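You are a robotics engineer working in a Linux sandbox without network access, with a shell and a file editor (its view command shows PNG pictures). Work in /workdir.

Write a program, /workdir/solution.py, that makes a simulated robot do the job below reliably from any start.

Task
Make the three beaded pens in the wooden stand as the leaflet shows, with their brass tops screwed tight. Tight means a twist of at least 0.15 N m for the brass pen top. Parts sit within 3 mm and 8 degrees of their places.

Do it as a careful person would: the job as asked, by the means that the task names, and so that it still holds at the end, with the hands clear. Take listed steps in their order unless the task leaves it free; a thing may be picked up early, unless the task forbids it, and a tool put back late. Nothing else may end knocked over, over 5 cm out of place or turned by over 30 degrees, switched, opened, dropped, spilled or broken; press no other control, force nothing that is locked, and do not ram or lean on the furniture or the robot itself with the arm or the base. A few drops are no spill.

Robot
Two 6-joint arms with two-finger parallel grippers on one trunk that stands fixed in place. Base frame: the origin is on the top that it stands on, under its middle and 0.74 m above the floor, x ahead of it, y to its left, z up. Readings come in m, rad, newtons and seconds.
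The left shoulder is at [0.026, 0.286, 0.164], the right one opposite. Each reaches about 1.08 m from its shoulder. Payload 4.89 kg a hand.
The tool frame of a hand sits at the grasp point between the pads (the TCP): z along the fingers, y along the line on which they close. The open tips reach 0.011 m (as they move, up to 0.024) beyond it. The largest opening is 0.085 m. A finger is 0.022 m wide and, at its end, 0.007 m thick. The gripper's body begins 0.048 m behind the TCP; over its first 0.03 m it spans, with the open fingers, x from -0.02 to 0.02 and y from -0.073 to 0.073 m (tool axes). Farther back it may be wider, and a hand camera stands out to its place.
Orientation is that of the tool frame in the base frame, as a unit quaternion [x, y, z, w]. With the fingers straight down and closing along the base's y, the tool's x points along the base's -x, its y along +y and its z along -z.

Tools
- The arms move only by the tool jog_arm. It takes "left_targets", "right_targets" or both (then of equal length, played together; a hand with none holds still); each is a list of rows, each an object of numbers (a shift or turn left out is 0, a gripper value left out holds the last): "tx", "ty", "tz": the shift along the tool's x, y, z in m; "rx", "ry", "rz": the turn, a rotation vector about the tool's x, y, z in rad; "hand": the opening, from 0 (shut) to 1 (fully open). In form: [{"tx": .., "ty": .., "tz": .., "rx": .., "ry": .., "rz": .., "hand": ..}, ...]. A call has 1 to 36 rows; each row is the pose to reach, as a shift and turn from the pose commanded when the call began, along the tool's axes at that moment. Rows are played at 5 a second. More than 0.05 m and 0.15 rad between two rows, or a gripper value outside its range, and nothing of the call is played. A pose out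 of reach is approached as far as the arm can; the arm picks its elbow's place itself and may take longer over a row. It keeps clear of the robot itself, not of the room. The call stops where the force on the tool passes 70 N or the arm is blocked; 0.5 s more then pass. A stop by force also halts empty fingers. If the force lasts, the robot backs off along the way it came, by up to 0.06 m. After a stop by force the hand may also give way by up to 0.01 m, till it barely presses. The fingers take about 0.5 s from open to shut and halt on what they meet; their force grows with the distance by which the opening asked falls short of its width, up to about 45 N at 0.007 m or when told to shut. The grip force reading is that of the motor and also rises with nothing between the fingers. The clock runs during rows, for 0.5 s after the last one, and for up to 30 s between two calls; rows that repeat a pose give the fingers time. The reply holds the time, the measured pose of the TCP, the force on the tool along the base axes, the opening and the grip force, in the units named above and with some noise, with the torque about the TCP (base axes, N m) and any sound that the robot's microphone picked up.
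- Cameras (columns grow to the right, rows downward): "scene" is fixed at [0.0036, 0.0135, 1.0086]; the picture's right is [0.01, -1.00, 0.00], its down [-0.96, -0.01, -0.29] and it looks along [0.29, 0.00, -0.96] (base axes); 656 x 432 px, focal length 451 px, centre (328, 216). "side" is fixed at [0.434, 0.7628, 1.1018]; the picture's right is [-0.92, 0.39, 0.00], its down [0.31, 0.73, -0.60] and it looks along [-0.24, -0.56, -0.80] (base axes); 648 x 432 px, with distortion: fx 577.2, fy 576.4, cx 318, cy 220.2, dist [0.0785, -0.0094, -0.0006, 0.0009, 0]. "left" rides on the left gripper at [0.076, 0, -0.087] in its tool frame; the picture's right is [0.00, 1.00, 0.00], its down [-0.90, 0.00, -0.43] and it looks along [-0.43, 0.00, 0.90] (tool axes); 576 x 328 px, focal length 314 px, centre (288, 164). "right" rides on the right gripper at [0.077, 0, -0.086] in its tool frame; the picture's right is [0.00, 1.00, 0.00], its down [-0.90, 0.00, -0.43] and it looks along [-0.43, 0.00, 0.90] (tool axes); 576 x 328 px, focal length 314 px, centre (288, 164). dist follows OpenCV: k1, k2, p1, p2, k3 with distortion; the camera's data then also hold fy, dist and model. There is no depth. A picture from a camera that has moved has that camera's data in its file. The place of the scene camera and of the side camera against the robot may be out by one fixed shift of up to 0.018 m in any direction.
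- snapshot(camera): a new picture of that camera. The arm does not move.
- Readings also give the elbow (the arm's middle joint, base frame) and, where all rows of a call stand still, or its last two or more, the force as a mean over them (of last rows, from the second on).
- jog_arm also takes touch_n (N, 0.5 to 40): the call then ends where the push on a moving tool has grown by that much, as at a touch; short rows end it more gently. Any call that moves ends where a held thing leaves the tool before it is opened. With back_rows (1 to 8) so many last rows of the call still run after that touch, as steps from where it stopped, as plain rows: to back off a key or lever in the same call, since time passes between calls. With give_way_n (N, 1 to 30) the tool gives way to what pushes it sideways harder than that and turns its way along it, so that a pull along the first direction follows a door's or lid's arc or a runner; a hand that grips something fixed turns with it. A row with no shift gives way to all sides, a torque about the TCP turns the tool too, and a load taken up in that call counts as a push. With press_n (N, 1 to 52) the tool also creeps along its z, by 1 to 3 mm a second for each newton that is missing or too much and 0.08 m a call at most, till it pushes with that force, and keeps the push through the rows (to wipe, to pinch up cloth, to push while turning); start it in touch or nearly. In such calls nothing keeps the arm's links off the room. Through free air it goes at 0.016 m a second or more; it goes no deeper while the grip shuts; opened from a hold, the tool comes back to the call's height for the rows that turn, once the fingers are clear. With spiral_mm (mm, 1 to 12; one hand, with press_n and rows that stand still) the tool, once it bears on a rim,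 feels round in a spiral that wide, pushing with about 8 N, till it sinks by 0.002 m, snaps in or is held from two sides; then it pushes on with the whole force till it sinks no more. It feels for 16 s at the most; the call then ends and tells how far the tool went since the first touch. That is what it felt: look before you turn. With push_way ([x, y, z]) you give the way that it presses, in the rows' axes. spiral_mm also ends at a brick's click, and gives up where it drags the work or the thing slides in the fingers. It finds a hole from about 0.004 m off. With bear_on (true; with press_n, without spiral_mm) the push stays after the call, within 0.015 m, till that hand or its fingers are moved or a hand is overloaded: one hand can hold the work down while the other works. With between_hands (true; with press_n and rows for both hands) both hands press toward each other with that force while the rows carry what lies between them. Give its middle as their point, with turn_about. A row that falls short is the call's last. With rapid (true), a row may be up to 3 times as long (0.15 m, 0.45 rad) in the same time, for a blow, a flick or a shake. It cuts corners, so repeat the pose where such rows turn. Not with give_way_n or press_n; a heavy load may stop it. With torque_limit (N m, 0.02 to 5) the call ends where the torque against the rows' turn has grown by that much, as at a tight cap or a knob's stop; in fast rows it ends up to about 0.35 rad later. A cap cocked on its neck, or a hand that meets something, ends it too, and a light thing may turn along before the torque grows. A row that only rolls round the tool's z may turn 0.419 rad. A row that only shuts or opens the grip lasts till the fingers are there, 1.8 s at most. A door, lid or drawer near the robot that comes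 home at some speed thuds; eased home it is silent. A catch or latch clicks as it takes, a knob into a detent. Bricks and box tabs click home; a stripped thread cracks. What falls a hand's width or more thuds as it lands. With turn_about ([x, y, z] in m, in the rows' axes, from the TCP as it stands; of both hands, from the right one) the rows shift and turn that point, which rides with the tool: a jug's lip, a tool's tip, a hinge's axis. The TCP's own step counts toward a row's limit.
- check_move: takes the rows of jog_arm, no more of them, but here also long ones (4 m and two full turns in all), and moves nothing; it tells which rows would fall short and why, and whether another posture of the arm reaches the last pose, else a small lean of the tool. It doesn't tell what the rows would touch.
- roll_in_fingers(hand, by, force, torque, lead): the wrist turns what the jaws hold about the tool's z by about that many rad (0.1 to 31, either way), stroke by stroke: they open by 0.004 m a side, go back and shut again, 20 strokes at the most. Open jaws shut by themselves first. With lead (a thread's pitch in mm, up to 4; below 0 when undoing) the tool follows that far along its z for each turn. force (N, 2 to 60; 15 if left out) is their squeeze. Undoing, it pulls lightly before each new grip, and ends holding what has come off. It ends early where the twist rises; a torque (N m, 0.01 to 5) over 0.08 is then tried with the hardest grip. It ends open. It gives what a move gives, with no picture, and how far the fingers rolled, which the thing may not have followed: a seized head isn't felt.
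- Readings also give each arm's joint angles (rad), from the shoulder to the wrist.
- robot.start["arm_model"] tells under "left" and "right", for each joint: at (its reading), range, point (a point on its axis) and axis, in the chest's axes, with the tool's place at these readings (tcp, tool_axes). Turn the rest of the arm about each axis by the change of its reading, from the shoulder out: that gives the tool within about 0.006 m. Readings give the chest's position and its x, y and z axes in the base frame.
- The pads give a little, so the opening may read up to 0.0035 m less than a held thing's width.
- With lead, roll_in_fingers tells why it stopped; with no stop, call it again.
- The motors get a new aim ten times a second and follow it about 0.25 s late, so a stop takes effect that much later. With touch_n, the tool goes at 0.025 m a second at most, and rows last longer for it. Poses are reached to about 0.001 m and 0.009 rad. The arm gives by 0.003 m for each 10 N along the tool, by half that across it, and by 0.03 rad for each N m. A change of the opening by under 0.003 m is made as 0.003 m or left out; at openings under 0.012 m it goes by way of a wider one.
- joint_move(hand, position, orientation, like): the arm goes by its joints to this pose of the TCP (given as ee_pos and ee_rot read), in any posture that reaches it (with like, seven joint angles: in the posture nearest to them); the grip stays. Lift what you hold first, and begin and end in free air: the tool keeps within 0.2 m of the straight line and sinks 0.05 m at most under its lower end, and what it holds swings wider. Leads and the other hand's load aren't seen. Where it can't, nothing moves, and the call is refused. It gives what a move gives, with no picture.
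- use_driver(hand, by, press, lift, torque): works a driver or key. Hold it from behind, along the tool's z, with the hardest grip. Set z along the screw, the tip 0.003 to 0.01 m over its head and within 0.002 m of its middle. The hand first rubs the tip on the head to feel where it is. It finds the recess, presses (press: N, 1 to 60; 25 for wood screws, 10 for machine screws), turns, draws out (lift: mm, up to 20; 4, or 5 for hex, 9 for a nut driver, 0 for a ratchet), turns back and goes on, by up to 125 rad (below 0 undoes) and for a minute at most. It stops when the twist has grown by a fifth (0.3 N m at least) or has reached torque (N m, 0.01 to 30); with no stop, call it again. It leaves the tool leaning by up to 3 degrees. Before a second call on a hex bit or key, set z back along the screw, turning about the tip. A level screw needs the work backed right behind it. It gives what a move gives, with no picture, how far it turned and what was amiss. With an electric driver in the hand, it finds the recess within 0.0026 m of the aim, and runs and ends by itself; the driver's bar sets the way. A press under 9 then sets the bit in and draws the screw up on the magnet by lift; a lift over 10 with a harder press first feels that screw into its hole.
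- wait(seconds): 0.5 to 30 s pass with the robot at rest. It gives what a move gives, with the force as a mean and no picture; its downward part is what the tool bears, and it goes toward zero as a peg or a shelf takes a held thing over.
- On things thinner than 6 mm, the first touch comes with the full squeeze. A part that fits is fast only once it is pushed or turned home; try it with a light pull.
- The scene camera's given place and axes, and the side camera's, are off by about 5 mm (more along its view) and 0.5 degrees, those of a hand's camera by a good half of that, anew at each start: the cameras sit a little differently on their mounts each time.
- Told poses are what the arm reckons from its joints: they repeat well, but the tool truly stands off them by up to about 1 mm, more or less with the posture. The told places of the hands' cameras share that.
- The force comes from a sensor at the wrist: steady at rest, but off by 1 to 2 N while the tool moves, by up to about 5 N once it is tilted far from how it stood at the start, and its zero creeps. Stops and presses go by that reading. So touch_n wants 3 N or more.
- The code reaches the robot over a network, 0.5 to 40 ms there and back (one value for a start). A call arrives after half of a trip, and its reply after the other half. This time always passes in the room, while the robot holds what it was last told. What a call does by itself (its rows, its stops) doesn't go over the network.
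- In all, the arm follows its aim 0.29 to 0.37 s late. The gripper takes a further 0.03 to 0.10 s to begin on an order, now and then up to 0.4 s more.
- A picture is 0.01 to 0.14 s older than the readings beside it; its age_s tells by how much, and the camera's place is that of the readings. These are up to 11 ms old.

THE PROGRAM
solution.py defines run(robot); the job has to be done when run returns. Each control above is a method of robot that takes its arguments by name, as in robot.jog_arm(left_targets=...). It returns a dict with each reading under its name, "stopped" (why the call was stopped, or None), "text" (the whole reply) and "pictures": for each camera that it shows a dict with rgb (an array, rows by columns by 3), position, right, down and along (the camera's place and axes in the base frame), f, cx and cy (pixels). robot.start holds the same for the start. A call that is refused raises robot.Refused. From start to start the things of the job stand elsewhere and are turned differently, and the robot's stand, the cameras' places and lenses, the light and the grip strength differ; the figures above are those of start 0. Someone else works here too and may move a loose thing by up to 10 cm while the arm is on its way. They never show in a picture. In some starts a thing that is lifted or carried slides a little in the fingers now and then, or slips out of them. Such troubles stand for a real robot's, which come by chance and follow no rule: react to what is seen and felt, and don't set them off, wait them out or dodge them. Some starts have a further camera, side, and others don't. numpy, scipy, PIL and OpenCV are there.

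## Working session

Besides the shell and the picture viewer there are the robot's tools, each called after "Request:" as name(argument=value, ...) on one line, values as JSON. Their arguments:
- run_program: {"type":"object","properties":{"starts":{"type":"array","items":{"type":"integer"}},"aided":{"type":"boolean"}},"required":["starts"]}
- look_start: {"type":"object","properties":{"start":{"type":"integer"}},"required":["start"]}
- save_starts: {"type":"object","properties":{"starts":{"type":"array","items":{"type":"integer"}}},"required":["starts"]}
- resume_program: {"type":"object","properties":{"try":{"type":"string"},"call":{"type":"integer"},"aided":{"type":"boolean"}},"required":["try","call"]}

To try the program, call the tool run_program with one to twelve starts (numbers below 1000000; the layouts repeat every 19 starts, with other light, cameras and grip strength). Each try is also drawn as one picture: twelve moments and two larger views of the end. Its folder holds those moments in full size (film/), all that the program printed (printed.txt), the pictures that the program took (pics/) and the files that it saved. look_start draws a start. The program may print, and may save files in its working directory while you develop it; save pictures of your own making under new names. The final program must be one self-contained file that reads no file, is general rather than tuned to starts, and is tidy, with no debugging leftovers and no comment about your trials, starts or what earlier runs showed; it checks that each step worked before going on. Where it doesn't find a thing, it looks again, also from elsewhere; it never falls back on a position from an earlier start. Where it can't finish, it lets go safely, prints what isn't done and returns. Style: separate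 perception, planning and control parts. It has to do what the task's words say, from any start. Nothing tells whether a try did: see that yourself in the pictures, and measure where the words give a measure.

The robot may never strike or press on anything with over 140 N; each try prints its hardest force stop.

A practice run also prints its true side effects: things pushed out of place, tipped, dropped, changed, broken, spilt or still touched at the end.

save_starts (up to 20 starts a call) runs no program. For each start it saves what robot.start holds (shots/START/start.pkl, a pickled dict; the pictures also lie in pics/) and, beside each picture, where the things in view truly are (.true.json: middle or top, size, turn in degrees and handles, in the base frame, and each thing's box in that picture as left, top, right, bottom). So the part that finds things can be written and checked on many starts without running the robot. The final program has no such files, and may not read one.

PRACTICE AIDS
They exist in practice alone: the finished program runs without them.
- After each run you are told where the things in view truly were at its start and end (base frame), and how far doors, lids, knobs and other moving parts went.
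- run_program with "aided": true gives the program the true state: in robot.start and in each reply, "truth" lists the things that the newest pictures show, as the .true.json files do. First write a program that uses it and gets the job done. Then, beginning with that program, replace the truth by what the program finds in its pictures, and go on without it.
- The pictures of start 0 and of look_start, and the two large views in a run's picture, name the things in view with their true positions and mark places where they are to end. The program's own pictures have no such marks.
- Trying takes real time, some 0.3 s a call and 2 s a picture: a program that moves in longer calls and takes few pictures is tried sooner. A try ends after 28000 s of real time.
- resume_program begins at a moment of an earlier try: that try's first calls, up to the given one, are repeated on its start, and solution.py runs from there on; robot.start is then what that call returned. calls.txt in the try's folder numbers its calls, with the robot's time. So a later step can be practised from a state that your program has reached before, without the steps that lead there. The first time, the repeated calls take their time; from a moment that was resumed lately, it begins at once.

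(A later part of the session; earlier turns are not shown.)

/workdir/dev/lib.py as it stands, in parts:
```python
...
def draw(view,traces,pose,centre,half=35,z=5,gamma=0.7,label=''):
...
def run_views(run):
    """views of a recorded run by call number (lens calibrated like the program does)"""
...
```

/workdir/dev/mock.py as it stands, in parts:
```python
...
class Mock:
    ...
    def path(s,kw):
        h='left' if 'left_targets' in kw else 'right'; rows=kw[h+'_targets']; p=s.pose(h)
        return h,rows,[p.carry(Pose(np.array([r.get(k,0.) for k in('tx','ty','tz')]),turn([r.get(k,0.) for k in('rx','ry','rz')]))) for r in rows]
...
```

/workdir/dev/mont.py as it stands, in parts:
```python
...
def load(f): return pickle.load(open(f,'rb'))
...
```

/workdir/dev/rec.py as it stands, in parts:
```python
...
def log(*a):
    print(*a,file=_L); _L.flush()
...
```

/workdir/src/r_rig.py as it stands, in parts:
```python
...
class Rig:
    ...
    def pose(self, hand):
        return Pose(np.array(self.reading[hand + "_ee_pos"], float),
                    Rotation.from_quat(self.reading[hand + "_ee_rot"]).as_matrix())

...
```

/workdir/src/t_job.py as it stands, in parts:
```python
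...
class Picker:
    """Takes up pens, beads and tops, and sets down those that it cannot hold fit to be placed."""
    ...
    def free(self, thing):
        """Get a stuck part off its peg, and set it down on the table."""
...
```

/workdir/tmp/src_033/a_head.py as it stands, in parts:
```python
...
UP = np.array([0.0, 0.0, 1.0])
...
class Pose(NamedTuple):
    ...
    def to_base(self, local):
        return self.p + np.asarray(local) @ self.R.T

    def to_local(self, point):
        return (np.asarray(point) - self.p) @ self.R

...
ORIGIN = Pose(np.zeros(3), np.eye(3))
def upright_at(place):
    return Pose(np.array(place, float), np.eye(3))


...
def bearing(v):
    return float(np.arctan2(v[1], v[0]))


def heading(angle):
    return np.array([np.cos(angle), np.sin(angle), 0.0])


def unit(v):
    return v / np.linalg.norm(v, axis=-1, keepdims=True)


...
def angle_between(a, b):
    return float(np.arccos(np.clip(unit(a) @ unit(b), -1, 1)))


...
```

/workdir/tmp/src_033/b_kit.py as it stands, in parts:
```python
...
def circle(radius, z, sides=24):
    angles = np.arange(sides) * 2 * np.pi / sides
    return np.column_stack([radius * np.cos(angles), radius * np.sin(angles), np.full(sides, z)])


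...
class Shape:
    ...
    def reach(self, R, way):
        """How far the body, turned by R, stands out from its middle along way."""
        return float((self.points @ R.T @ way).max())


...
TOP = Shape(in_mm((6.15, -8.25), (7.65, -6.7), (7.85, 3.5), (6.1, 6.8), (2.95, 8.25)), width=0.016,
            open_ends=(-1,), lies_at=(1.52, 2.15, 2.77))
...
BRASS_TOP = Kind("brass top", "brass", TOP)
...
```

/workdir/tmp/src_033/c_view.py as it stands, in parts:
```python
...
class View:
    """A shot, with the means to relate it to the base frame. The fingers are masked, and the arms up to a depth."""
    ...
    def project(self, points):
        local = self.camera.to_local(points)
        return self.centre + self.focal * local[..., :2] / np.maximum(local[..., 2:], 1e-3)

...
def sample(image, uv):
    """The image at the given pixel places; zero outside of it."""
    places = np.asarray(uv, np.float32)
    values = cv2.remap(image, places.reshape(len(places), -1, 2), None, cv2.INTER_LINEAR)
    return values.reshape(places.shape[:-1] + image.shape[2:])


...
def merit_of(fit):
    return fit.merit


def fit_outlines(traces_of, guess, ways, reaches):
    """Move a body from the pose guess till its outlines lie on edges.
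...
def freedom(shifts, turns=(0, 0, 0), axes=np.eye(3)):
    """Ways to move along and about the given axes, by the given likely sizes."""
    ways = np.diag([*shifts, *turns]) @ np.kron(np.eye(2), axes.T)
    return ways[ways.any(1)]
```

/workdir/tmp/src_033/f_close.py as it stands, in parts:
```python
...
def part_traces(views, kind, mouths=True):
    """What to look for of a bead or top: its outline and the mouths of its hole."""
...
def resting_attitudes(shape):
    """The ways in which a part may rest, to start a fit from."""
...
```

View /workdir/tmp/a.png

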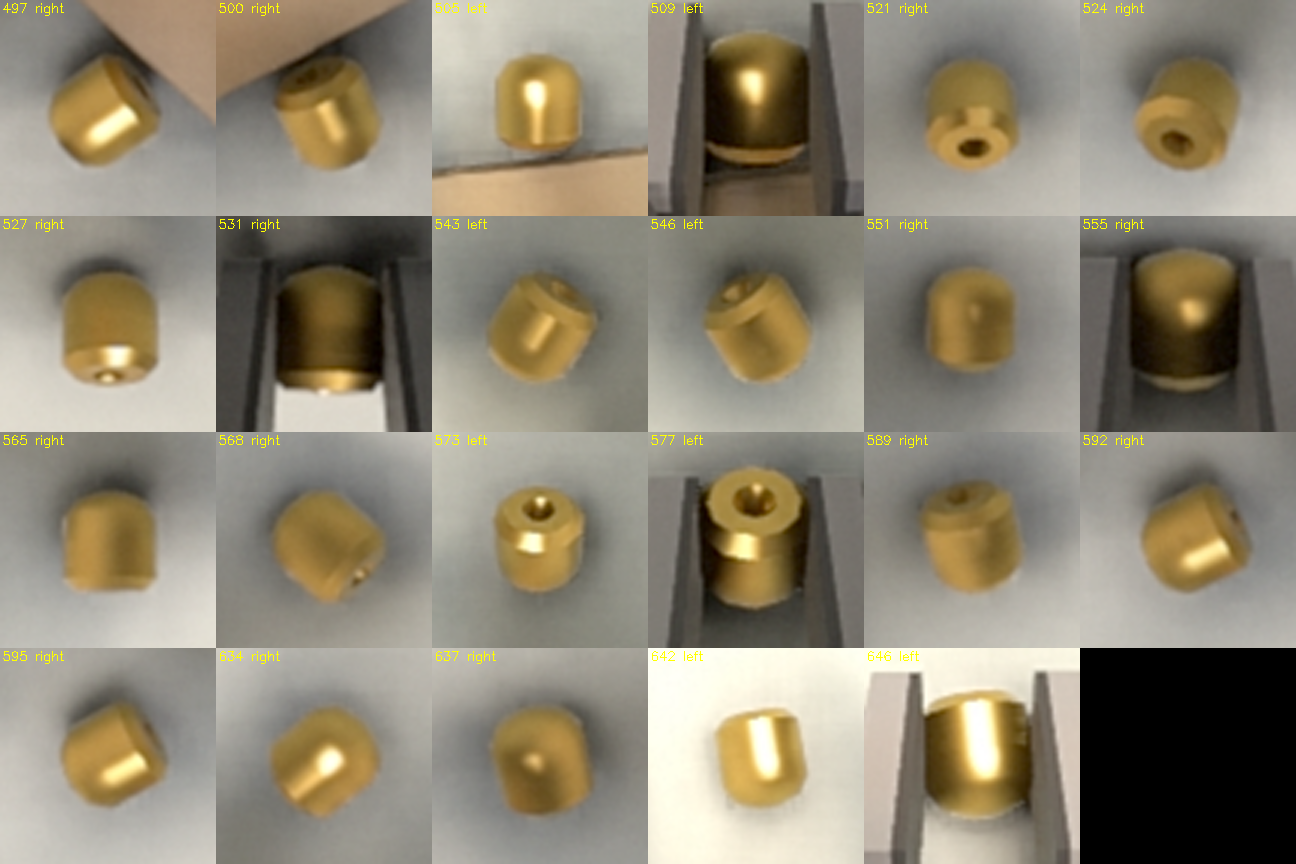

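```bash
cd /workdir; cat src/c_view.py; cat > tmp/tp.py <<'E'
import sys; sys.path.insert(0,'/workdir/dev')
from lib import *
V=run_views('033_start117')
C=[((497,500),242.6,-139.5),((521,524),360.3,-59.6),((543,546),359.7,-37),((565,568),360,-20.9),((589,592),355.2,-20),((634,637),355.8,-19.9),((658,661),360.1,-21.6)]
out=[]
for ns,x,y in C:
    views=[V[n] for n in ns]; kind=BRASS_TOP; place=np.array([x,y,8])/1000
    loose = freedom([0.005, 0.005, 0.003])
    middle = fit_outlines(part_traces(views, kind, mouths=False), upright_at(place), loose, (14, 8, 4)).pose.p
    traces = part_traces(views, kind)
    ways = freedom([0.002, 0.002, 0.002], [0.15, 0.15, 0.2])
    fits = sorted([fit_outlines(traces, Pose(middle, R), ways, (5, 3, 2)) for R in resting_attitudes(kind.shape)],key=merit_of,reverse=True)
    print(ns,' | '.join('t%.0f y%.0f z%.1f m%.1f s%.2f'%(np.degrees(angle_between(f.pose.R[:,2],UP)),np.degrees(bearing(f.pose.R[:,2])),f.pose.p[2]*1000,merit_of(f),f.support) for f in fits[:6]))
    for v in views: out.append(draw(v,traces(fits[0].pose),fits[0].pose,place,half=26,z=4))
while len(out)%6: out.append(np.zeros_like(out[0]))
cv2.imwrite('/workdir/tmp/a.png',np.vstack([np.hstack(out[i:i+6]) for i in range(0,len(out),6)])[...,::-1])
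E
python3 tmp/tp.py
```

```text
# =============================================================================
# Perception: pictures
# =============================================================================

# Hues as (log red/green, log blue/green) against the table's, and how pale a sheen may make them.
HUES = {
    "table": (-0.01, 0.01, 1.0), "white": (0.08, 0.01, 1.0), "board": (0.20, -0.23, 0.65),
    "walnut": (0.35, -0.19, 0.65), "red": (1.15, 0.07, 0.6), "pink": (0.50, 0.12, 0.6),
    "orange": (0.70, -0.52, 0.65), "yellow": (0.28, -0.80, 0.55), "purple": (0.36, 0.57, 0.5),
    "blue": (-0.26, 0.46, 0.45), "teal": (-0.41, -0.05, 0.55), "green": (-0.42, -0.34, 0.45),
    "navy": (0.08, 0.25, 0.55), "brass": (0.35, -0.90, 0.5), "gold": (0.45, -0.90, 0.6)}
LOOKALIKES = ({"yellow", "brass", "gold"}, {"blue", "navy"})
HUE_STEP, HUE_CELLS = 0.0125, 256


def hue_of(rgb):
    return np.log((rgb[..., [0, 2]] + 6.0) / (rgb[..., 1:2] + 6.0))


@functools.cache
def hue_tables():
    """For each colour, a table over all hues of how surely they are that colour."""
    scale = (np.arange(HUE_CELLS) - HUE_CELLS // 2) * HUE_STEP
    white = np.array(HUES["white"][:2])
    hues = np.stack(np.meshgrid(scale, scale, indexing="ij"), -1) - white
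    fits = {}
    for name, (*hue, palest) in HUES.items():
        full = hue - white
        strength = np.clip(hues @ full / max(full @ full, 1e-9), palest, 1.6 if palest < 1 else 1)
        spread = 0.03 + 0.08 * length(full) * strength
        miss = np.linalg.norm(hues - strength[..., None] * full, axis=-1) / spread
        fits[name] = (1 + miss ** 2 / 4) ** -3
    tables = {}
    for name, fit in fits.items():
        alike = next((group for group in LOOKALIKES if name in group), {name})
        rivals = sum(f for rival, f in fits.items() if rival not in alike)
        tables[name] = (fit / (fit + rivals + 0.002)).astype(np.float32)
    return tables


class Lens(NamedTuple):
    """A hand camera's pose in the tool frame, and the hue that it gives the table."""
    mount: Pose
    cast: np.ndarray = np.zeros(2)


def finger_blocks(opening):
    """Convex pieces of the fingers in the tool frame."""
    gap, tip = opening / 2, tip_reach(opening)
    pad = list(itertools.product((-0.011, 0.011), (gap, gap + 0.007), (tip, tip - 0.038)))
    back = list(itertools.product((-0.008, 0.008), (gap + 0.002, gap + 0.013), (tip - 0.010, tip - 0.038)))
    link = list(itertools.product((-0.015, 0.015), (gap + 0.002, gap + 0.030), (tip - 0.036, tip - 0.055)))
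    return [np.array(block) * [1, side, 1] for block in (pad, back, link) for side in (1, -1)]


class Shot(NamedTuple):
    """A picture of a hand camera, that hand's pose and opening, and balls that cover the arms."""
    picture: dict
    hand: Pose
    opening: float
    arms: np.ndarray = np.empty((0, 4))


class View:
    """A shot, with the means to relate it to the base frame. The fingers are masked, and the arms up to a depth."""

    def __init__(self, shot, lens, depth=np.inf):
        picture, self.hand, self.opening, arms = shot
        self.camera = self.hand.carry(lens.mount)
        self.focal, self.centre = picture["f"], np.array([picture["cx"], picture["cy"]]) - 0.5
        self.rgb = picture["rgb"].astype(np.float32)
        cells = (hue_of(cv2.GaussianBlur(self.rgb, (0, 0), 0.7)) - lens.cast) / HUE_STEP + HUE_CELLS // 2
        self.hue_cells = tuple(np.moveaxis(np.clip(cells.round(), 0, HUE_CELLS - 1).astype(np.uint8), -1, 0))
        self.free = np.ones(self.rgb.shape[:2], np.float32)
        for block in finger_blocks(self.opening):
            self.hide(self.hand.to_base(block))
        fronts = self.camera.to_local(arms[:, :3])[:, 2] - arms[:, 3]
        for ball in arms[(fronts > 0) & (fronts < depth)]:
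            rim = circle(ball[3], 0, 12)
            self.hide(ball[:3] + np.vstack([rim, rim[:, [2, 0, 1]], rim[:, [0, 2, 1]]]))

    def in_hand(self):
        """The same view, related to the tool frame instead."""
        twin = copy.copy(self)
        twin.hand, twin.camera = ORIGIN, self.hand.inverse().carry(self.camera)
        return twin

    def project(self, points):
        local = self.camera.to_local(points)
        return self.centre + self.focal * local[..., :2] / np.maximum(local[..., 2:], 1e-3)

    def scale(self, point):
        """Pixels to the metre at a point."""
        return self.focal / self.camera.to_local(point)[..., 2]

    def hide(self, body):
        """Mark the picture of a convex body as not to be looked at."""
        hull = cv2.convexHull(np.clip(self.project(body), -1e4, 1e4).round().astype(np.int32))
        cv2.fillConvexPoly(self.free, hull, 0)

    def without(self, bodies):
        """The same view with some bodies hidden."""
        twin = copy.copy(self)
        twin.free = self.free.copy()
        for body in bodies:
            twin.hide(body)
        return twin

    def likeness(self, colour):
        return hue_tables()[colour][self.hue_cells]

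    def holes(self):
        """High in small dark spots."""
        grey = cv2.GaussianBlur(self.rgb.sum(-1), (0, 0), 0.6) + 10
        around = cv2.morphologyEx(grey, cv2.MORPH_CLOSE, cv2.getStructuringElement(cv2.MORPH_ELLIPSE, (17, 17)))
        return np.clip(2 * (1 - grey / around), 0, 1)

    def streaks(self):
        """High in thin upright lines of any colour."""
        smooth = cv2.GaussianBlur(self.rgb, (0, 0), 0.7)
        around = ndimage.median_filter(smooth, (1, 19, 1))
        return np.clip(4 * np.linalg.norm(smooth - around, axis=-1) / (np.linalg.norm(around, axis=-1) + 40), 0, 1)

    def shows(self, points):
        return sample(self.free, self.project(points)) > 0.99


def sample(image, uv):
    """The image at the given pixel places; zero outside of it."""
    places = np.asarray(uv, np.float32)
    values = cv2.remap(image, places.reshape(len(places), -1, 2), None, cv2.INTER_LINEAR)
    return values.reshape(places.shape[:-1] + image.shape[2:])


# =============================================================================
# Perception: fitting outlines to edges
# =============================================================================

class Trace(NamedTuple):
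    """An outline to look for: points of a body, their outward normals in the view, and a map
    that is high inside of the outline."""
    view: View
    points: np.ndarray
    normals: np.ndarray
    inside: np.ndarray
    masked: bool = True


def silhouette(view, pose, points, spacing=3.0):
    """Points of a convex body along its outline in a view, and the outward normals there."""
    uv = view.project(pose.to_base(points))
    hull = cv2.convexHull(uv.astype(np.float32), returnPoints=False)[:, 0]
    hull = np.append(hull, hull[0])
    sides = np.diff(uv[hull], axis=0)
    run = np.concatenate([[0], np.cumsum(np.linalg.norm(sides, axis=1))])
    count = int(np.clip(run[-1] / spacing, 12, 120))
    marks = (np.arange(count) + 0.5) * run[-1] / count
    k = np.searchsorted(run, marks) - 1
    share = ((marks - run[k]) / np.diff(run)[k])[:, None]
    return ((1 - share) * points[hull[k]] + share * points[hull[k + 1]],
            unit(sides[k])[:, ::-1] * [1, -1])


def find_edges(trace, uv, reach):
    """How far out along the normals the edge lies, how clear it is (0 to 1), and where it can be seen."""
    offsets = np.arange(-reach - 2, reach + 2.1, 0.5)
    rays = uv[:, None] + offsets[:, None] * trace.normals[:, None]
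    along = trace.normals[:, None, ::-1] * [1, -1]
    colour, inside = (sum(sample(image, rays + k * along) for k in (-1, 0, 1)) / 3
                      for image in (trace.view.rgb, trace.inside))
    steep = np.linalg.norm(colour[:, 5:-3] - colour[:, 3:-5], axis=-1)
    drop = np.maximum(inside[:, :-8] - inside[:, 8:], 0)
    free = sample(trace.view.free if trace.masked else np.ones_like(trace.view.free), rays)
    score = steep * drop * free[:, 4:-4] * np.exp(-0.5 * (offsets[4:-4] / reach) ** 2)
    near = np.abs(np.arange(score.shape[1]) - score.argmax(1)[:, None]) <= 2
    peak = near * np.maximum(steep - 0.5 * (near * steep).max(1, keepdims=True), 0) + 1e-9
    seen = free[:, np.abs(offsets) <= 2].min(1) > 0.99
    return peak @ offsets[4:-4] / peak.sum(1), (near * drop * free[:, 4:-4]).max(1) * seen, seen


class Fit(NamedTuple):
    """A pose, with the numbers of outline points that lie on a clear edge and that are in sight."""
    pose: Pose
    hits: float
    seen: int

    @property
    def support(self):
        return self.hits / max(self.seen, 8)

    @property
    def merit(self):
        return 2 * self.hits - self.seen


def support_of(fit):
    return fit.support


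def merit_of(fit):
    return fit.merit


def fit_outlines(traces_of, guess, ways, reaches):
    """Move a body from the pose guess till its outlines lie on edges.

    ways has one row for each way that it may move: a shift and a turn (base axes) of one
    likely size. reaches tells how many pixels to search in each round.
    """
    def moved(x):
        step = x @ ways
        return Pose(guess.p + step[:3], turn(step[3:]) @ guess.R)

    def heights(x):
        pose = moved(x)
        return np.concatenate([(t.view.project(pose.to_base(t.points)) * t.normals).sum(1) for t in traces])

    x = np.zeros(len(ways))
    for reach in reaches:
        pose = moved(x)
        traces = traces_of(pose)
        found = [find_edges(t, t.view.project(pose.to_base(t.points)), reach) for t in traces]
        offsets, clear, seen = map(np.concatenate, zip(*found))
        now = heights(x)
        slopes = np.column_stack([(heights(x + 0.01 * way) - now) / 0.01 for way in np.eye(len(x))])
        change, misses = np.zeros_like(x), offsets
        for width in (reach, reach / 2, reach / 4, reach / 4):
            weights = clear / (1 + (misses / max(width, 0.5)) ** 2) ** 2
            change = np.linalg.solve((slopes.T * weights) @ slopes + np.eye(len(x)),
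                                     (slopes.T * weights) @ offsets - x)
            misses = offsets - slopes @ change
        x = x + change
    hits = np.minimum(clear / 0.4, 1) * np.exp(-0.5 * (misses / 0.7) ** 2)
    return Fit(moved(x), float(hits.sum()), int(seen.sum()))


def freedom(shifts, turns=(0, 0, 0), axes=np.eye(3)):
    """Ways to move along and about the given axes, by the given likely sizes."""
    ways = np.diag([*shifts, *turns]) @ np.kron(np.eye(2), axes.T)
    return ways[ways.any(1)]


(497, 500) t88 y-96 z7.3 m29.2 s0.69 | t85 y79 z7.4 m27.3 s0.65 | t89 y-102 z7.0 m26.8 s0.68 | t88 y84 z7.2 m22.0 s0.60 | t8 y112 z6.7 m21.1 s0.64 | t125 y-105 z7.4 m4.3 s0.52
(521, 524) t160 y-128 z8.2 m69.5 s0.81 | t162 y-127 z8.1 m68.0 s0.80 | t160 y-125 z8.2 m65.9 s0.79 | t160 y-129 z8.1 m64.6 s0.79 | t161 y-123 z8.3 m64.5 s0.78 | t161 y-132 z8.1 m64.3 s0.78
(543, 546) t118 y68 z8.1 m25.6 s0.67 | t121 y78 z7.6 m24.3 s0.66 | t76 y-101 z7.3 m21.4 s0.64 | t7 y40 z7.4 m12.9 s0.59 | t94 y70 z7.1 m11.8 s0.58 | t91 y81 z7.1 m10.3 s0.57
(565, 568) t122 y-90 z8.4 m34.8 s0.73 | t123 y-85 z8.7 m29.0 s0.66 | t121 y-100 z8.7 m24.5 s0.66 | t96 y-91 z9.1 m15.5 s0.60 | t74 y88 z9.2 m11.1 s0.57 | t134 y56 z6.9 m9.0 s0.54
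(589, 592) t2 y75 z7.4 m25.8 s0.67 | t84 y70 z7.9 m20.9 s0.61 | t94 y-110 z7.4 m20.8 s0.63 | t95 y-103 z7.3 m20.7 s0.63 | t80 y76 z7.6 m20.1 s0.61 | t125 y-95 z7.2 m7.1 s0.55
(634, 637) t115 y64 z8.4 m29.6 s0.69 | t99 y68 z7.4 m24.9 s0.66 | t95 y74 z7.3 m18.8 s0.62 | t121 y80 z8.2 m16.0 s0.61 | t81 y-103 z7.7 m9.3 s0.55 | t82 y-112 z8.2 m8.4 s0.55
(658, 661) t1 y-65 z7.7 m44.8 s0.81 | t173 y126 z5.2 m14.6 s0.56 | t177 y81 z5.3 m14.1 s0.56 | t173 y143 z5.1 m11.9 s0.55 | t173 y116 z5.2 m11.1 s0.55 | t78 y92 z8.2 m10.0 s0.57
```

View /workdir/tmp/a.png

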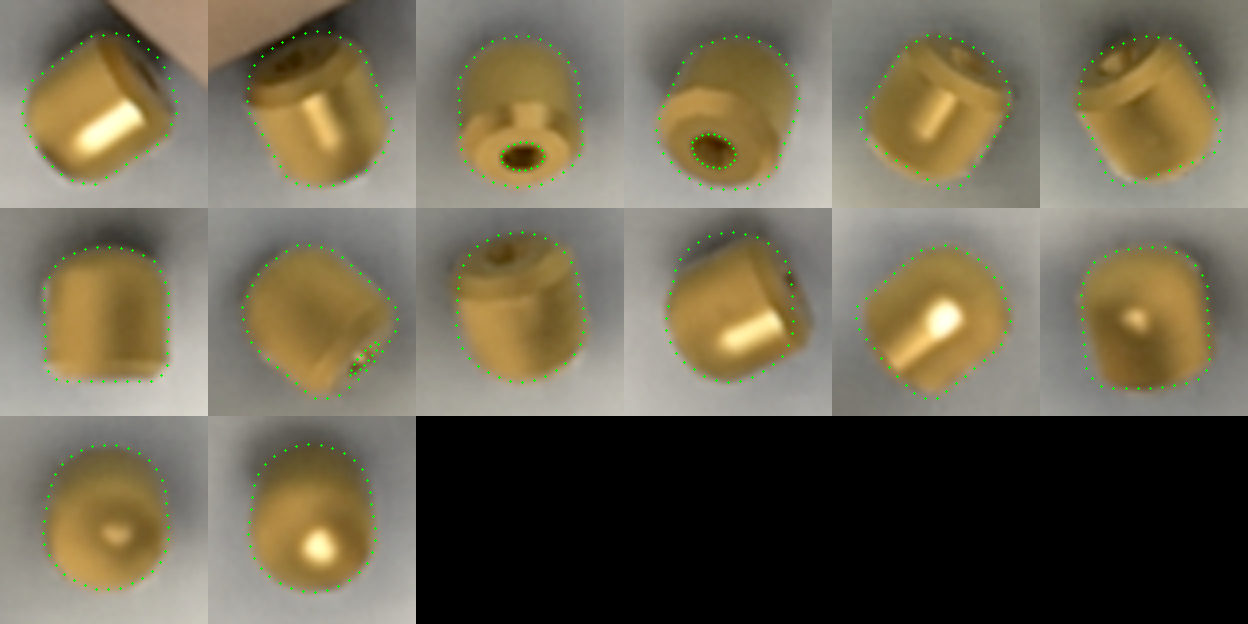

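```bash
cd /workdir
ls runs | tr '\n' ' '; echo; grep -H "study_part brass top" runs/*/log.txt | awk '{for(i=1;i<=NF;i++) if($i=="tilt" && $(i+1)>25){print; break}}' | sed 's/runs.//; s/.log.txt: *//; s/study_part brass top//' | cut -c1-150; grep -c "study_part brass top" runs/*/log.txt | awk -F: '{s+=$2} END {print s}'; python3 - <<'E'
import json
for t in json.load(open('/workdir/shots/2/pics/000_scene.true.json')) if 0 else []: pass
import glob
f=glob.glob('/workdir/shots/2/**/*scene*.true.json',recursive=True)[0]; d=json.load(open(f))
d=d if isinstance(d,list) else d.get('things',d)
print([t for t in d if 'top' in t['name']])
E
```

```text
002_start0 003_start13 004_start0 005_start0 006_start0 007_start0 008_start0 009_start0 010_start0 011_start9 012_start16 013_start16 014_start16 015_start0 015_start1 015_start2 015_start3 015_start4 015_start5 015_start6 015_start7 015_start8 016_start10 016_start11 016_start12 016_start13 016_start14 016_start15 016_start17 016_start18 016_start9 017_start0 018_start0 019_start0 020_start0 021_start0 022_start0 023_start13 023_start16 023_start2 023_start4 024_start0 024_start1 024_start14 024_start16 024_start17 024_start18 024_start2 024_start3 024_start4 024_start5 024_start7 024_start9 025_start0 025_start10 025_start11 025_start12 025_start13 025_start15 025_start20 025_start22 025_start24 025_start35 025_start6 025_start8 026_start11 026_start6 027_start11 027_start6 028_start11 028_start25 028_start30 028_start44 028_start49 028_start6 029_start11 029_start25 029_start30 029_start6 030_start11 030_start25 030_start30 030_start44 030_start49 030_start6 031_start11 031_start25 031_start30 031_start44 031_start49 031_start6 032_start11 032_start25 032_start30 032_start44 032_start49 032_start6 033_start114 033_start115 033_start116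 033_start117 033_start118 033_start119 033_start120 033_start121 033_start122 033_start125 033_start127 033_start130 
023_start13#525 t909  n2 [297.2 -205.3 16.6] tilt 179.2 sup 0.84 hits 95 ERR[-0.8 -0.3 0.6] ttilt 180
023_start13#544 t952  n2 [256.7 -93.4 7.4] tilt 87.5 sup 0.71 hits 64 ERR[-0.3 -0.4 -0.6] ttilt 87
023_start16#31 t50  n2 [239.1 -306.7 26.2] tilt 88.8 sup 0.28 hits 15 ERR[10.1 -36.7 10.2] ttilt 0
024_start2#477 t770  n2 [359.3 -176.2 8.9] tilt 91.6 sup 0.76 hits 58 ERR[1.3 -0.2 0.9] ttilt 87
024_start3#387 t634  n2 [243.2 -137.8 7.7] tilt 86.9 sup 0.68 hits 71 ERR[0.2 0.2 -0.3] ttilt 87
024_start3#406 t669  n2 [291.9 -92.8 10.7] tilt 100.6 sup 0.60 hits 41 ERR[1.9 -0.8 1.7] ttilt 123
024_start3#425 t712  n2 [319.5 -80.4 8.8] tilt 160.5 sup 0.81 hits 93 ERR[0.5 -0.4 0.8] ttilt 159
024_start3#444 t751  n2 [321.6 -61.9 7.8] tilt 87.3 sup 0.68 hits 61 ERR[-0.4 0.1 -0.2] ttilt 87
025_start0#287 t491  n2 [277.7 -227.2 14.1] tilt 114.6 sup 0.27 hits 21 ERR[36.7 15.8 -1.9] ttilt 0
025_start12#169 t269  n2 [195.3 176.3 17.6] tilt 145.1 sup 0.37 hits 46 ERR[-25.7 186.3 9.6] ttilt 0
025_start13#87 t164  n2 [350.5 -129.3 12.1] tilt 87.2 sup 0.35 hits 22 ERR[52.5 75.7 -3.9] ttilt 180
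025_start13#621 t1046  n2 [352.2 -126.0 3.4] tilt 120.7 sup 0.32 hits 20 ERR[54.2 79.0 -12.6] ttilt 180
025_start22#405 t647  n2 [242.8 -137.7 8.2] tilt 101.4 sup 0.67 hits 65 ERR[-0.2 0.3 0.2] ttilt 87
025_start22#426 t681  n2 [360.2 -59.3 7.8] tilt 84.4 sup 0.70 hits 65 ERR[0.2 0.7 -0.2] ttilt 87
033_start116#614 t1063  n2 [359.2 -176.2 8.4] tilt 92.4 sup 0.75 hits 58
033_start117#500 t819  n2 [242.6 -139.5 7.3] tilt 87.7 sup 0.69 hits 53
033_start117#524 t866  n2 [360.3 -59.6 8.1] tilt 160.4 sup 0.80 hits 91
033_start117#546 t905  n2 [359.7 -37.0 7.9] tilt 119.9 sup 0.66 hits 50
033_start117#568 t940  n2 [360.0 -20.9 8.5] tilt 119.0 sup 0.71 hits 64
033_start117#637 t1049  n2 [355.8 -19.9 8.4] tilt 113.0 sup 0.71 hits 54
033_start125#575 t962  n2 [289.2 -319.3 16.0] tilt 88.0 sup 0.70 hits 75
033_start127#383 t598  n2 [297.7 -205.3 16.7] tilt 179.0 sup 0.83 hits 95
033_start127#403 t639  n2 [224.0 -53.4 7.7] tilt 81.9 sup 0.69 hits 73
163
[{'name': 'brass pen top', 'centre': [0.358, -0.176, 0.008], 'size': [0.016, 0.016, 0.016], 'yaw': 124.0, 'tilt': 87, 'foot_top_z': [-0.003, 0.019], 'box': [363, 216, 370, 223]}, {'name': 'brass pen top', 'centre': [0.238, -0.266, 0.016], 'size': [0.016, 0.016, 0.016], 'yaw': 107.0, 'tilt': 0, 'foot_top_z': [0.008, 0.025], 'box': [404, 249, 411, 256]}, {'name': 'brass pen top', 'centre': [0.221, -0.33, 0.016], 'size': [0.016, 0.016, 0.016], 'yaw': -129.0, 'tilt': 0, 'foot_top_z': [0.008, 0.025], 'box': [428, 252, 435, 259]}]
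```

```bash
cd /workdir; cat > tmp/tp_get.py <<'E'
import sys,re,glob,pickle; sys.path.insert(0,'/workdir/dev')
from lib import *
from concurrent.futures import ProcessPoolExecutor
def one(f):
    run=f.split('/')[1]; L=[m for m in (re.search(r'#(\d+) t\d+ study_part brass top n(\d) \[(\S+) (\S+) (\S+)\] tilt (\S+) sup (\S+).*?(ttilt (\d+))?$',l.strip()) for l in open(f)) if m and float(m[7])>.5]
    if not L: return []
    V=run_views(run); out=[]
    for m in L:
        ns=[i for i in V.numbers if i<=int(m[1])][-int(m[2]):]; nxt=[i for i in V.numbers if i>int(m[1])][:1]
        vs=[]
        for n in ns+nxt:
            v=V[n]; vs.append(dict(rgb=v.rgb.astype(np.uint8),cells=v.hue_cells,free=v.free.astype(np.uint8),hand=tuple(v.hand),camera=tuple(v.camera),focal=v.focal,centre=v.centre,opening=v.opening))
        out.append(dict(run=run,ns=ns,place=np.array([float(m[k]) for k in (3,4,5)])/1000,tilt=float(m[6]),ttilt=m[9] and int(m[9]),views=vs))
    return out
if __name__=='__main__':
    with ProcessPoolExecutor(6) as ex: R=sum(ex.map(one,sorted(glob.glob('runs/02[345]*/log.txt')+glob.glob('runs/033*/log.txt'))),[])
    pickle.dump(R,open('tmp/tops.pkl','wb')); print(len(R))
E
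nproc; OMP_NUM_THREADS=1 python3 tmp/tp_get.py
cat > tmp/tp_lib.py <<'E'
import sys,pickle; sys.path.insert(0,'/workdir/dev')
from lib import *
def mk(d):
    v=View.__new__(View); v.rgb=d['rgb'].astype(np.float32); v.hue_cells=d['cells']; v.free=d['free'].astype(np.float32); v.hand=Pose(*d['hand']); v.camera=Pose(*d['camera']); v.focal=d['focal']; v.centre=d['centre']; v.opening=d['opening']; return v
CASES=pickle.load(open('/workdir/tmp/tops.pkl','rb'))
def grid(out,n):
    while len(out)%n: out.append(np.zeros_like(out[0]))
    cv2.imwrite('/workdir/tmp/a.png',np.vstack([np.hstack(out[i:i+n]) for i in range(0,len(out),n)])[...,::-1])
E
cat > tmp/tp2.py <<'E'
from tp_lib import *
out=[]
for i,c in enumerate(CASES):
    if c['tilt']>25 or (c['ttilt'] or 0)>25 or (c['run'],c['ns'][-1])==('033_start117',592):
        print(i,c['run'],c['ns'],c['tilt'],c['ttilt'])
        for d in c['views'][:2]:
            v=mk(d); im=draw(v,[],ORIGIN,c['place'],half=26,z=3,label=str(i))
            u=v.project(c['place']); 
            for ax,col in (([.011,0,0],(255,0,0)),([0,.011,0],(0,200,0))):
                w=(v.project(c['place']+ax)-u)*3+78; cv2.circle(im,tuple(w.astype(int)),3,col,-1)
            out.append(im)
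grid(out,8)
E
cd tmp; python3 tp2.py
```

```text
2
149
2 023_start13 [522, 525] 179.2 180
3 023_start13 [541, 544] 87.5 87
28 024_start2 [474, 477] 91.6 87
35 024_start3 [384, 387] 86.9 87
36 024_start3 [403, 406] 100.6 123
37 024_start3 [422, 425] 160.5 159
38 024_start3 [441, 444] 87.3 87
75 025_start22 [401, 405] 101.4 87
76 025_start22 [423, 426] 84.4 87
99 033_start116 [611, 614] 92.4 None
105 033_start117 [497, 500] 87.7 None
106 033_start117 [521, 524] 160.4 None
107 033_start117 [543, 546] 119.9 None
108 033_start117 [565, 568] 119.0 None
109 033_start117 [589, 592] 2.9 None
110 033_start117 [634, 637] 113.0 None
137 033_start125 [572, 575] 88.0 None
139 033_start127 [380, 383] 179.0 None
140 033_start127 [400, 403] 81.9 None
```

View /workdir/tmp/a.png

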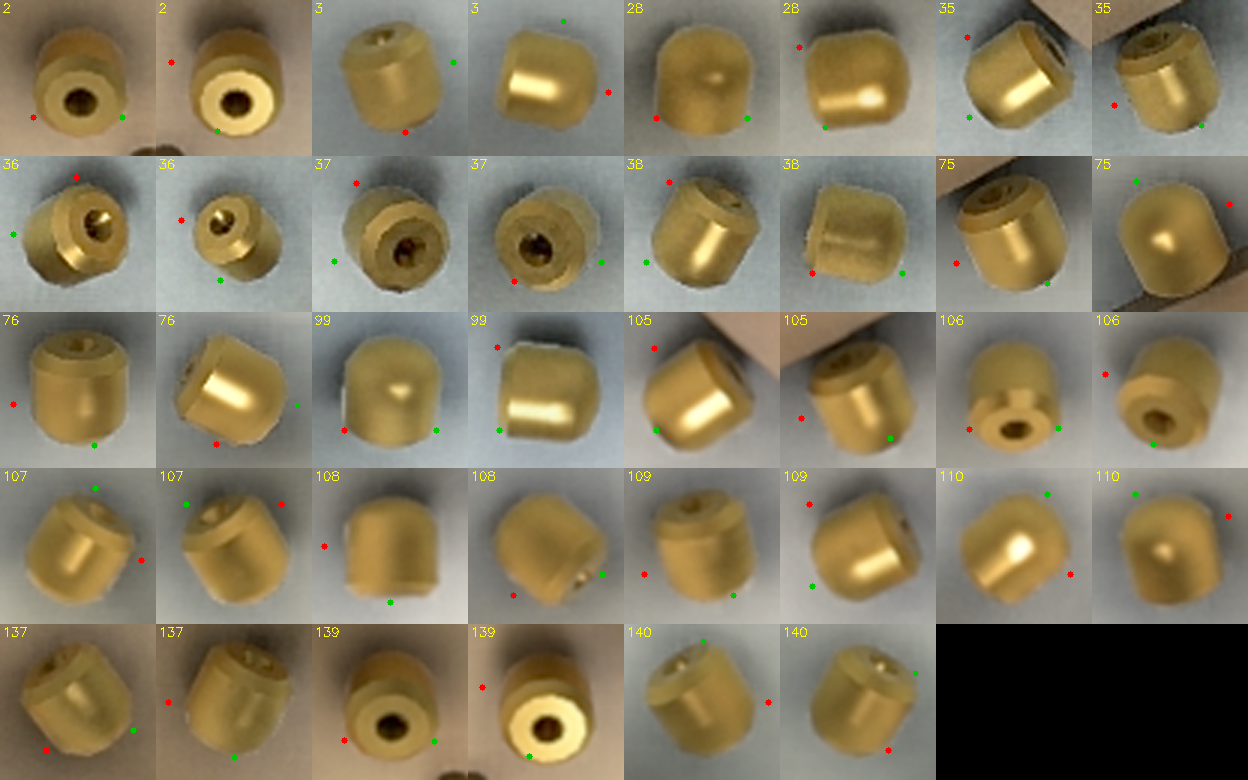

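```bash
cd /workdir/tmp; cat > tp3.py <<'E'
from tp_lib import *
from concurrent.futures import ProcessPoolExecutor
def cands(c):
    views=[mk(d) for d in c['views'][:len(c['ns'])]]; kind=BRASS_TOP
    middle = fit_outlines(part_traces(views, kind, mouths=False), upright_at(c['place']), freedom([0.005, 0.005, 0.003]), (14, 8, 4)).pose.p
    traces = part_traces(views, kind); ways = freedom([0.002, 0.002, 0.002], [0.15, 0.15, 0.2])
    return [(tuple(f.pose),f.hits,f.seen) for f in (fit_outlines(traces, Pose(middle, R), ways, (5, 3, 2)) for R in resting_attitudes(kind.shape))]
if __name__=='__main__':
    with ProcessPoolExecutor(2) as ex: R=list(ex.map(cands,CASES))
    pickle.dump(R,open('cands.pkl','wb'))
E
time OMP_NUM_THREADS=1 python3 tp3.py
cat > tp4.py <<'E'
from tp_lib import *
def cmap(v):
    g=np.log(cv2.GaussianBlur(v.rgb.sum(-1),(0,0),0.7)+30)
    s=np.hypot(*np.gradient(g))
    return s-cv2.morphologyEx(s,cv2.MORPH_OPEN,np.ones((4,4)))
out=[]
for i in [3,28,35,36,38,75,76,99,105,107,108,109,110,137,140,0,20,60,100,111]:
    c=CASES[i]
    for d in c['views'][:2]:
        v=mk(d); m=cmap(v); v.rgb=np.repeat(np.clip(m*255/.06,0,255)[...,None],3,-1)
        out.append(draw(v,[],ORIGIN,c['place'],half=26,z=3,label=str(i),gamma=1))
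grid(out,8)
E
python3 tp4.py
```

```text
real	0m27.525s
user	0m51.494s
sys	0m1.350s
```

View /workdir/tmp/a.png

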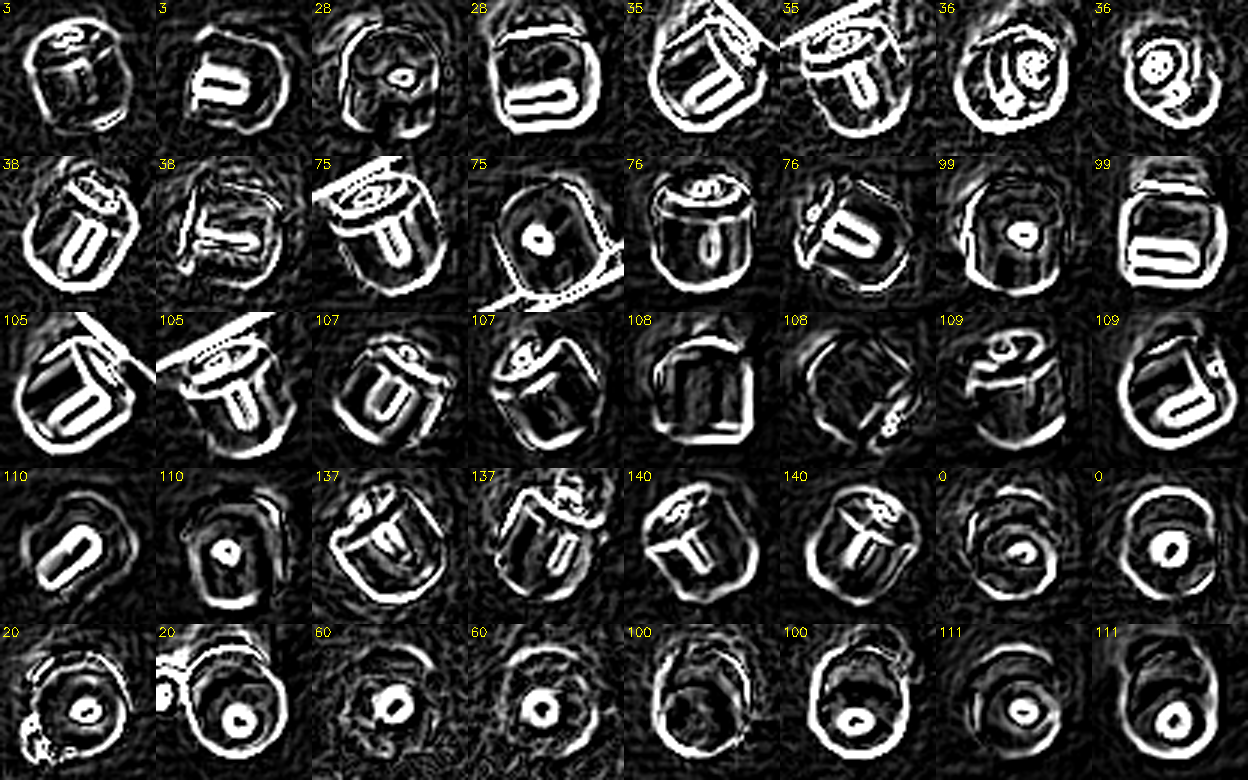

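```bash
cd /workdir/tmp; cat > tp5.py <<'E'
from tp_lib import *
CA=pickle.load(open('cands.pkl','rb'))
LAB={2:(180,0),3:(87,5),28:(87,-146),35:(87,85),75:(87,85),105:(87,85),36:(123,110),37:(159,None),38:(87,135),76:(87,80),99:(87,-146),106:(159,-128),107:(87,-115),108:(87,-90),109:(87,75),110:(87,70),137:(87,60),139:(180,0),140:(87,-55)}
def axis(i):
    t,y=LAB.get(i,(0,0)); return None if y is None else np.sin(np.radians(t))*heading(np.radians(y))+np.cos(np.radians(t))*UP
def cmap(v,dil):
    g=np.log(cv2.GaussianBlur(v.rgb.sum(-1),(0,0),0.7)+30)
    s=np.hypot(*np.gradient(g))
    return cv2.dilate(cv2.morphologyEx(s,cv2.MORPH_TOPHAT,np.ones((4,4))),np.ones((dil,dil)))
def pts(v,pose,rim):
    to=unit(pose.to_local(v.camera.p)); P=[]
    for r,z in TOP.profile[1:2]:
        c=circle(r,z,36); out=unit(c*[1,1,0]); P.append(c[(out@to>0.25)&(unit(out-UP)@to>0.15)])
    if -to[2]>0.15: P.append(circle(rim,-TOP.half,12))
    return pose.to_base(np.vstack(P))
VS=[[mk(d) for d in c['views'][:len(c['ns'])]] for c in CASES]
for dil,thr,w in [(1,.05,0),(3,.05,1),(3,.04,1),(3,.03,1),(3,.04,2),(3,.03,2),(3,.02,2),(1,.02,1),(1,.02,2)]:
    M=[]
    for i,c in enumerate(CASES):
        a=axis(i)
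        if a is None: continue
        maps=[cmap(v,dil) for v in VS[i]]; good,bad=-99,-99
        for p,h,s in CA[i]:
            p=Pose(*p); m=2*h-s
            for v,cm in zip(VS[i],maps):
                P=pts(v,p,.002)
                if len(P): m+=w*(2*np.minimum(sample(cm,v.project(P))/thr,1)-1).sum()
            e=angle_between(p.R[:,2],a)
            if e<.45: good=max(good,m)
            elif e>.45: bad=max(bad,m)
        M.append((i,good-bad))
    print(dil,thr,w,'lying',' '.join('%d:%.0f'%m for m in M if m[0] in LAB),'| upright',' '.join('%d:%.0f'%m for m in sorted((m for m in M if m[0] not in LAB),key=lambda m:m[1])[:6]))
E
python3 tp5.py
```

```text
1 0.05 0 lying 2:38 3:21 28:26 35:13 36:35 38:1 75:5 76:7 99:19 105:-2 106:28 107:-0 108:-15 109:-6 110:-5 137:2 139:32 140:8 | upright 42:9 145:11 98:13 66:15 96:15 1:15
3 0.05 1 lying 2:79 3:44 28:22 35:46 36:43 38:14 75:19 76:35 99:25 105:30 106:68 107:42 108:-34 109:-4 110:0 137:34 139:72 140:15 | upright 41:-32 6:-27 42:-26 144:-23 33:-21 83:-20
3 0.04 1 lying 2:81 3:43 28:19 35:46 36:42 38:16 75:16 76:37 99:21 105:31 106:66 107:39 108:-36 109:2 110:-2 137:35 139:75 140:20 | upright 41:-33 6:-28 42:-27 145:-25 33:-25 144:-23
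3 0.03 1 lying 2:83 3:41 28:12 35:46 36:41 38:19 75:13 76:38 99:16 105:32 106:63 107:34 108:-38 109:8 110:-4 137:37 139:75 140:25 | upright 41:-34 145:-32 42:-31 6:-29 33:-27 19:-23
3 0.04 2 lying 2:91 3:44 28:20 35:70 36:48 38:30 75:22 76:67 99:8 105:52 106:72 107:69 108:-58 109:6 110:1 137:69 139:83 140:34 | upright 41:-82 6:-79 144:-74 83:-74 33:-74 42:-72
3 0.03 2 lying 2:93 3:40 28:6 35:62 36:43 38:34 75:16 76:67 99:-1 105:50 106:65 107:62 108:-61 109:10 110:-2 137:66 139:78 140:34 | upright 41:-84 6:-81 145:-81 33:-79 42:-78 144:-75
3 0.02 2 lying 2:94 3:36 28:-3 35:52 36:40 38:25 75:10 76:59 99:-10 105:42 106:61 107:59 108:-63 109:3 110:-22 137:49 139:72 140:30 | upright 145:-90 42:-89 41:-89 6:-84 33:-81 19:-80
1 0.02 1 lying 2:73 3:27 28:24 35:41 36:55 38:1 75:21 76:12 99:20 105:17 106:73 107:40 108:-49 109:-39 110:11 137:27 139:67 140:-11 | upright 144:-19 83:-9 145:-8 6:-0 42:1 84:5
1 0.02 2 lying 2:111 3:30 28:22 35:68 36:71 38:2 75:36 76:17 99:21 105:40 106:118 107:69 108:-79 109:-74 110:12 137:51 139:104 140:-19 | upright 144:-55 83:-44 145:-34 6:-28 42:-22 111:-14
```

```bash
cd /workdir/tmp; sed -i 's/108:(87,-90)/108:(123,-90)/' tp5.py; python3 - <<'E'
s=open('tp5.py').read(); open('tp5b.py','w').write(s[:s.index('for dil,thr,w in')])
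E
cat > tp6.py <<'E'
from tp5b import *
def across(v,P,N,pose):
    """edge sharpness across the curve at points P (base) with image normals N"""
    g=v.logb; uv=v.project(P); off=np.arange(-4,4.1,1.)
    al=N[:,None,::-1]*[1,-1]; rays=uv[:,None]+off[:,None]*N[:,None]
    pr=sum(sample(g,rays+k*al) for k in (-1.5,0,1.5))/3
    d=pr[:,2:]-pr[:,:-2]
    sharp=np.abs(d[:,2:-2]-(d[:,:-4]+d[:,4:])/2)
    return sharp.max(1)
def feats(v,pose):
    to=unit(pose.to_local(v.camera.p)); r,z=TOP.profile[1]
    c=circle(r,z,36); out=unit(c*[1,1,0]); k=(out@to>0.3)&(unit(out-UP)@to>0.3)
    a=np.zeros(0); m=np.zeros(0)
    if k.any():
        P=pose.to_base(c[k]); T=v.project(pose.to_base(c[k]+.0005*np.cross(UP,out[k])))-v.project(P)
        a=across(v,P,unit(T)[:,::-1]*[1,-1],pose)
    if -to[2]>.15: m=sample(v.cm,v.project(pose.to_base(circle(.002,-TOP.half,12))))
    return a,m
F=[]
for i,c in enumerate(CASES):
    for v in VS[i]: v.logb=np.log(cv2.GaussianBlur(v.rgb.sum(-1),(0,0),0.6)+30); v.cm=cmap(v,3)
    tr=part_traces(VS[i],BRASS_TOP,mouths=False); row=[]
    for p,h,s in CA[i]:
        p=Pose(*p); f=fit_outlines(tr,p,freedom([1e-5]*3),(2,))
        fs=[feats(v,p) for v in VS[i]]
        row.append((p.R[:,2],2*h-s,f.merit,np.concatenate([x[0] for x in fs]),np.concatenate([x[1] for x in fs]),p.p[2]-TOP.reach(p.R,-UP)))
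    F.append(row)
pickle.dump(F,open('feats.pkl','wb'))
E
time python3 tp6.py
cat > tp7.py <<'E'
import pickle,numpy as np,itertools
F=pickle.load(open('feats.pkl','rb')); s=open('tp5b.py').read(); exec(s[s.index('LAB='):s.index('def axis')])
def axis(i):
    t,y=LAB.get(i,(0,0)); return None if y is None else np.array([np.sin(np.radians(t))*np.cos(np.radians(y)),np.sin(np.radians(t))*np.sin(np.radians(y)),np.cos(np.radians(t))])
def ev(score):
    M=[]
    for i,row in enumerate(F):
        a=axis(i)
        if a is None: continue
        S=np.array([score(*r[1:]) for r in row]); ok=np.array([r[0]@a>.9 for r in row])
        M.append((i,S[ok].max()-S[~ok].max()))
    return M
def show(n,M): print(n,'lying',' '.join('%d:%.0f'%m for m in M if m[0] in LAB),'| upright',' '.join('%d:%.0f'%m for m in sorted((m for m in M if m[0] not in LAB),key=lambda m:m[1])[:6]))
if __name__=='__main__':
    show('old',ev(lambda m,o,a,h,z:m)); show('outline',ev(lambda m,o,a,h,z:o))
    R=[]
    for base,thr,w,b,thm,wm,bm in itertools.product((0,1),(.04,.08,.15),(0,1,2),(.4,.6,.8),(.05,.1),(0,1),(.5,.8)):
        M=ev(lambda m,o,a,h,z:(m,o)[base]+2*w*(np.minimum(a/thr,1)-b).sum()+2*wm*(np.minimum(h/thm,1)-bm).sum())
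        R.append((sum(np.exp(-m/5)*(3 if i in LAB else 1) for i,m in M),(base,thr,w,b,thm,wm,bm),M))
    for r in sorted(R,key=lambda r:r[0])[:6]: show('%.1f %s'%r[:2],r[2])
E
python3 tp7.py
```

```text
old lying 2:38 3:21 28:26 35:13 36:35 38:1 75:5 76:7 99:19 105:-2 106:28 107:-0 108:15 109:-6 110:-5 137:2 139:32 140:8 | upright 42:9 145:11 98:13 66:15 96:15 1:15
outline lying 2:-0 3:12 28:12 35:14 36:10 38:11 75:1 76:11 99:4 105:11 106:-2 107:-6 108:17 109:4 110:-6 137:14 139:-10 140:16 | upright 17:-6 13:-5 40:-4 89:-3 142:-2 18:-2
12.7 (0, 0.04, 1, 0.8, 0.05, 1, 0.8) lying 2:55 3:32 28:34 35:28 36:37 38:8 75:21 76:25 99:24 105:15 106:48 107:18 108:19 109:-0 110:4 137:15 139:50 140:17 | upright 41:-3 42:1 144:2 6:3 145:3 53:6
12.8 (0, 0.04, 1, 0.8, 0.05, 0, 0.5) lying 2:46 3:27 28:27 35:18 36:37 38:3 75:16 76:15 99:24 105:6 106:38 107:8 108:15 109:2 110:4 137:7 139:40 140:7 | upright 145:3 42:5 98:5 41:7 144:7 66:8
12.8 (0, 0.04, 1, 0.8, 0.05, 0, 0.8) lying 2:46 3:27 28:27 35:18 36:37 38:3 75:16 76:15 99:24 105:6 106:38 107:8 108:15 109:2 110:4 137:7 139:40 140:7 | upright 145:3 42:5 98:5 41:7 144:7 66:8
12.8 (0, 0.04, 1, 0.8, 0.1, 0, 0.5) lying 2:46 3:27 28:27 35:18 36:37 38:3 75:16 76:15 99:24 105:6 106:38 107:8 108:15 109:2 110:4 137:7 139:40 140:7 | upright 145:3 42:5 98:5 41:7 144:7 66:8
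12.8 (0, 0.04, 1, 0.8, 0.1, 0, 0.8) lying 2:46 3:27 28:27 35:18 36:37 38:3 75:16 76:15 99:24 105:6 106:38 107:8 108:15 109:2 110:4 137:7 139:40 140:7 | upright 145:3 42:5 98:5 41:7 144:7 66:8
13.3 (0, 0.08, 1, 0.8, 0.05, 1, 0.8) lying 2:53 3:20 28:29 35:26 36:39 38:7 75:20 76:24 99:22 105:12 106:43 107:26 108:16 109:-4 110:12 137:10 139:48 140:2 | upright 41:1 144:5 145:5 42:9 147:12 6:12
real	0m19.265s
user	0m17.692s
sys	0m1.654s
```

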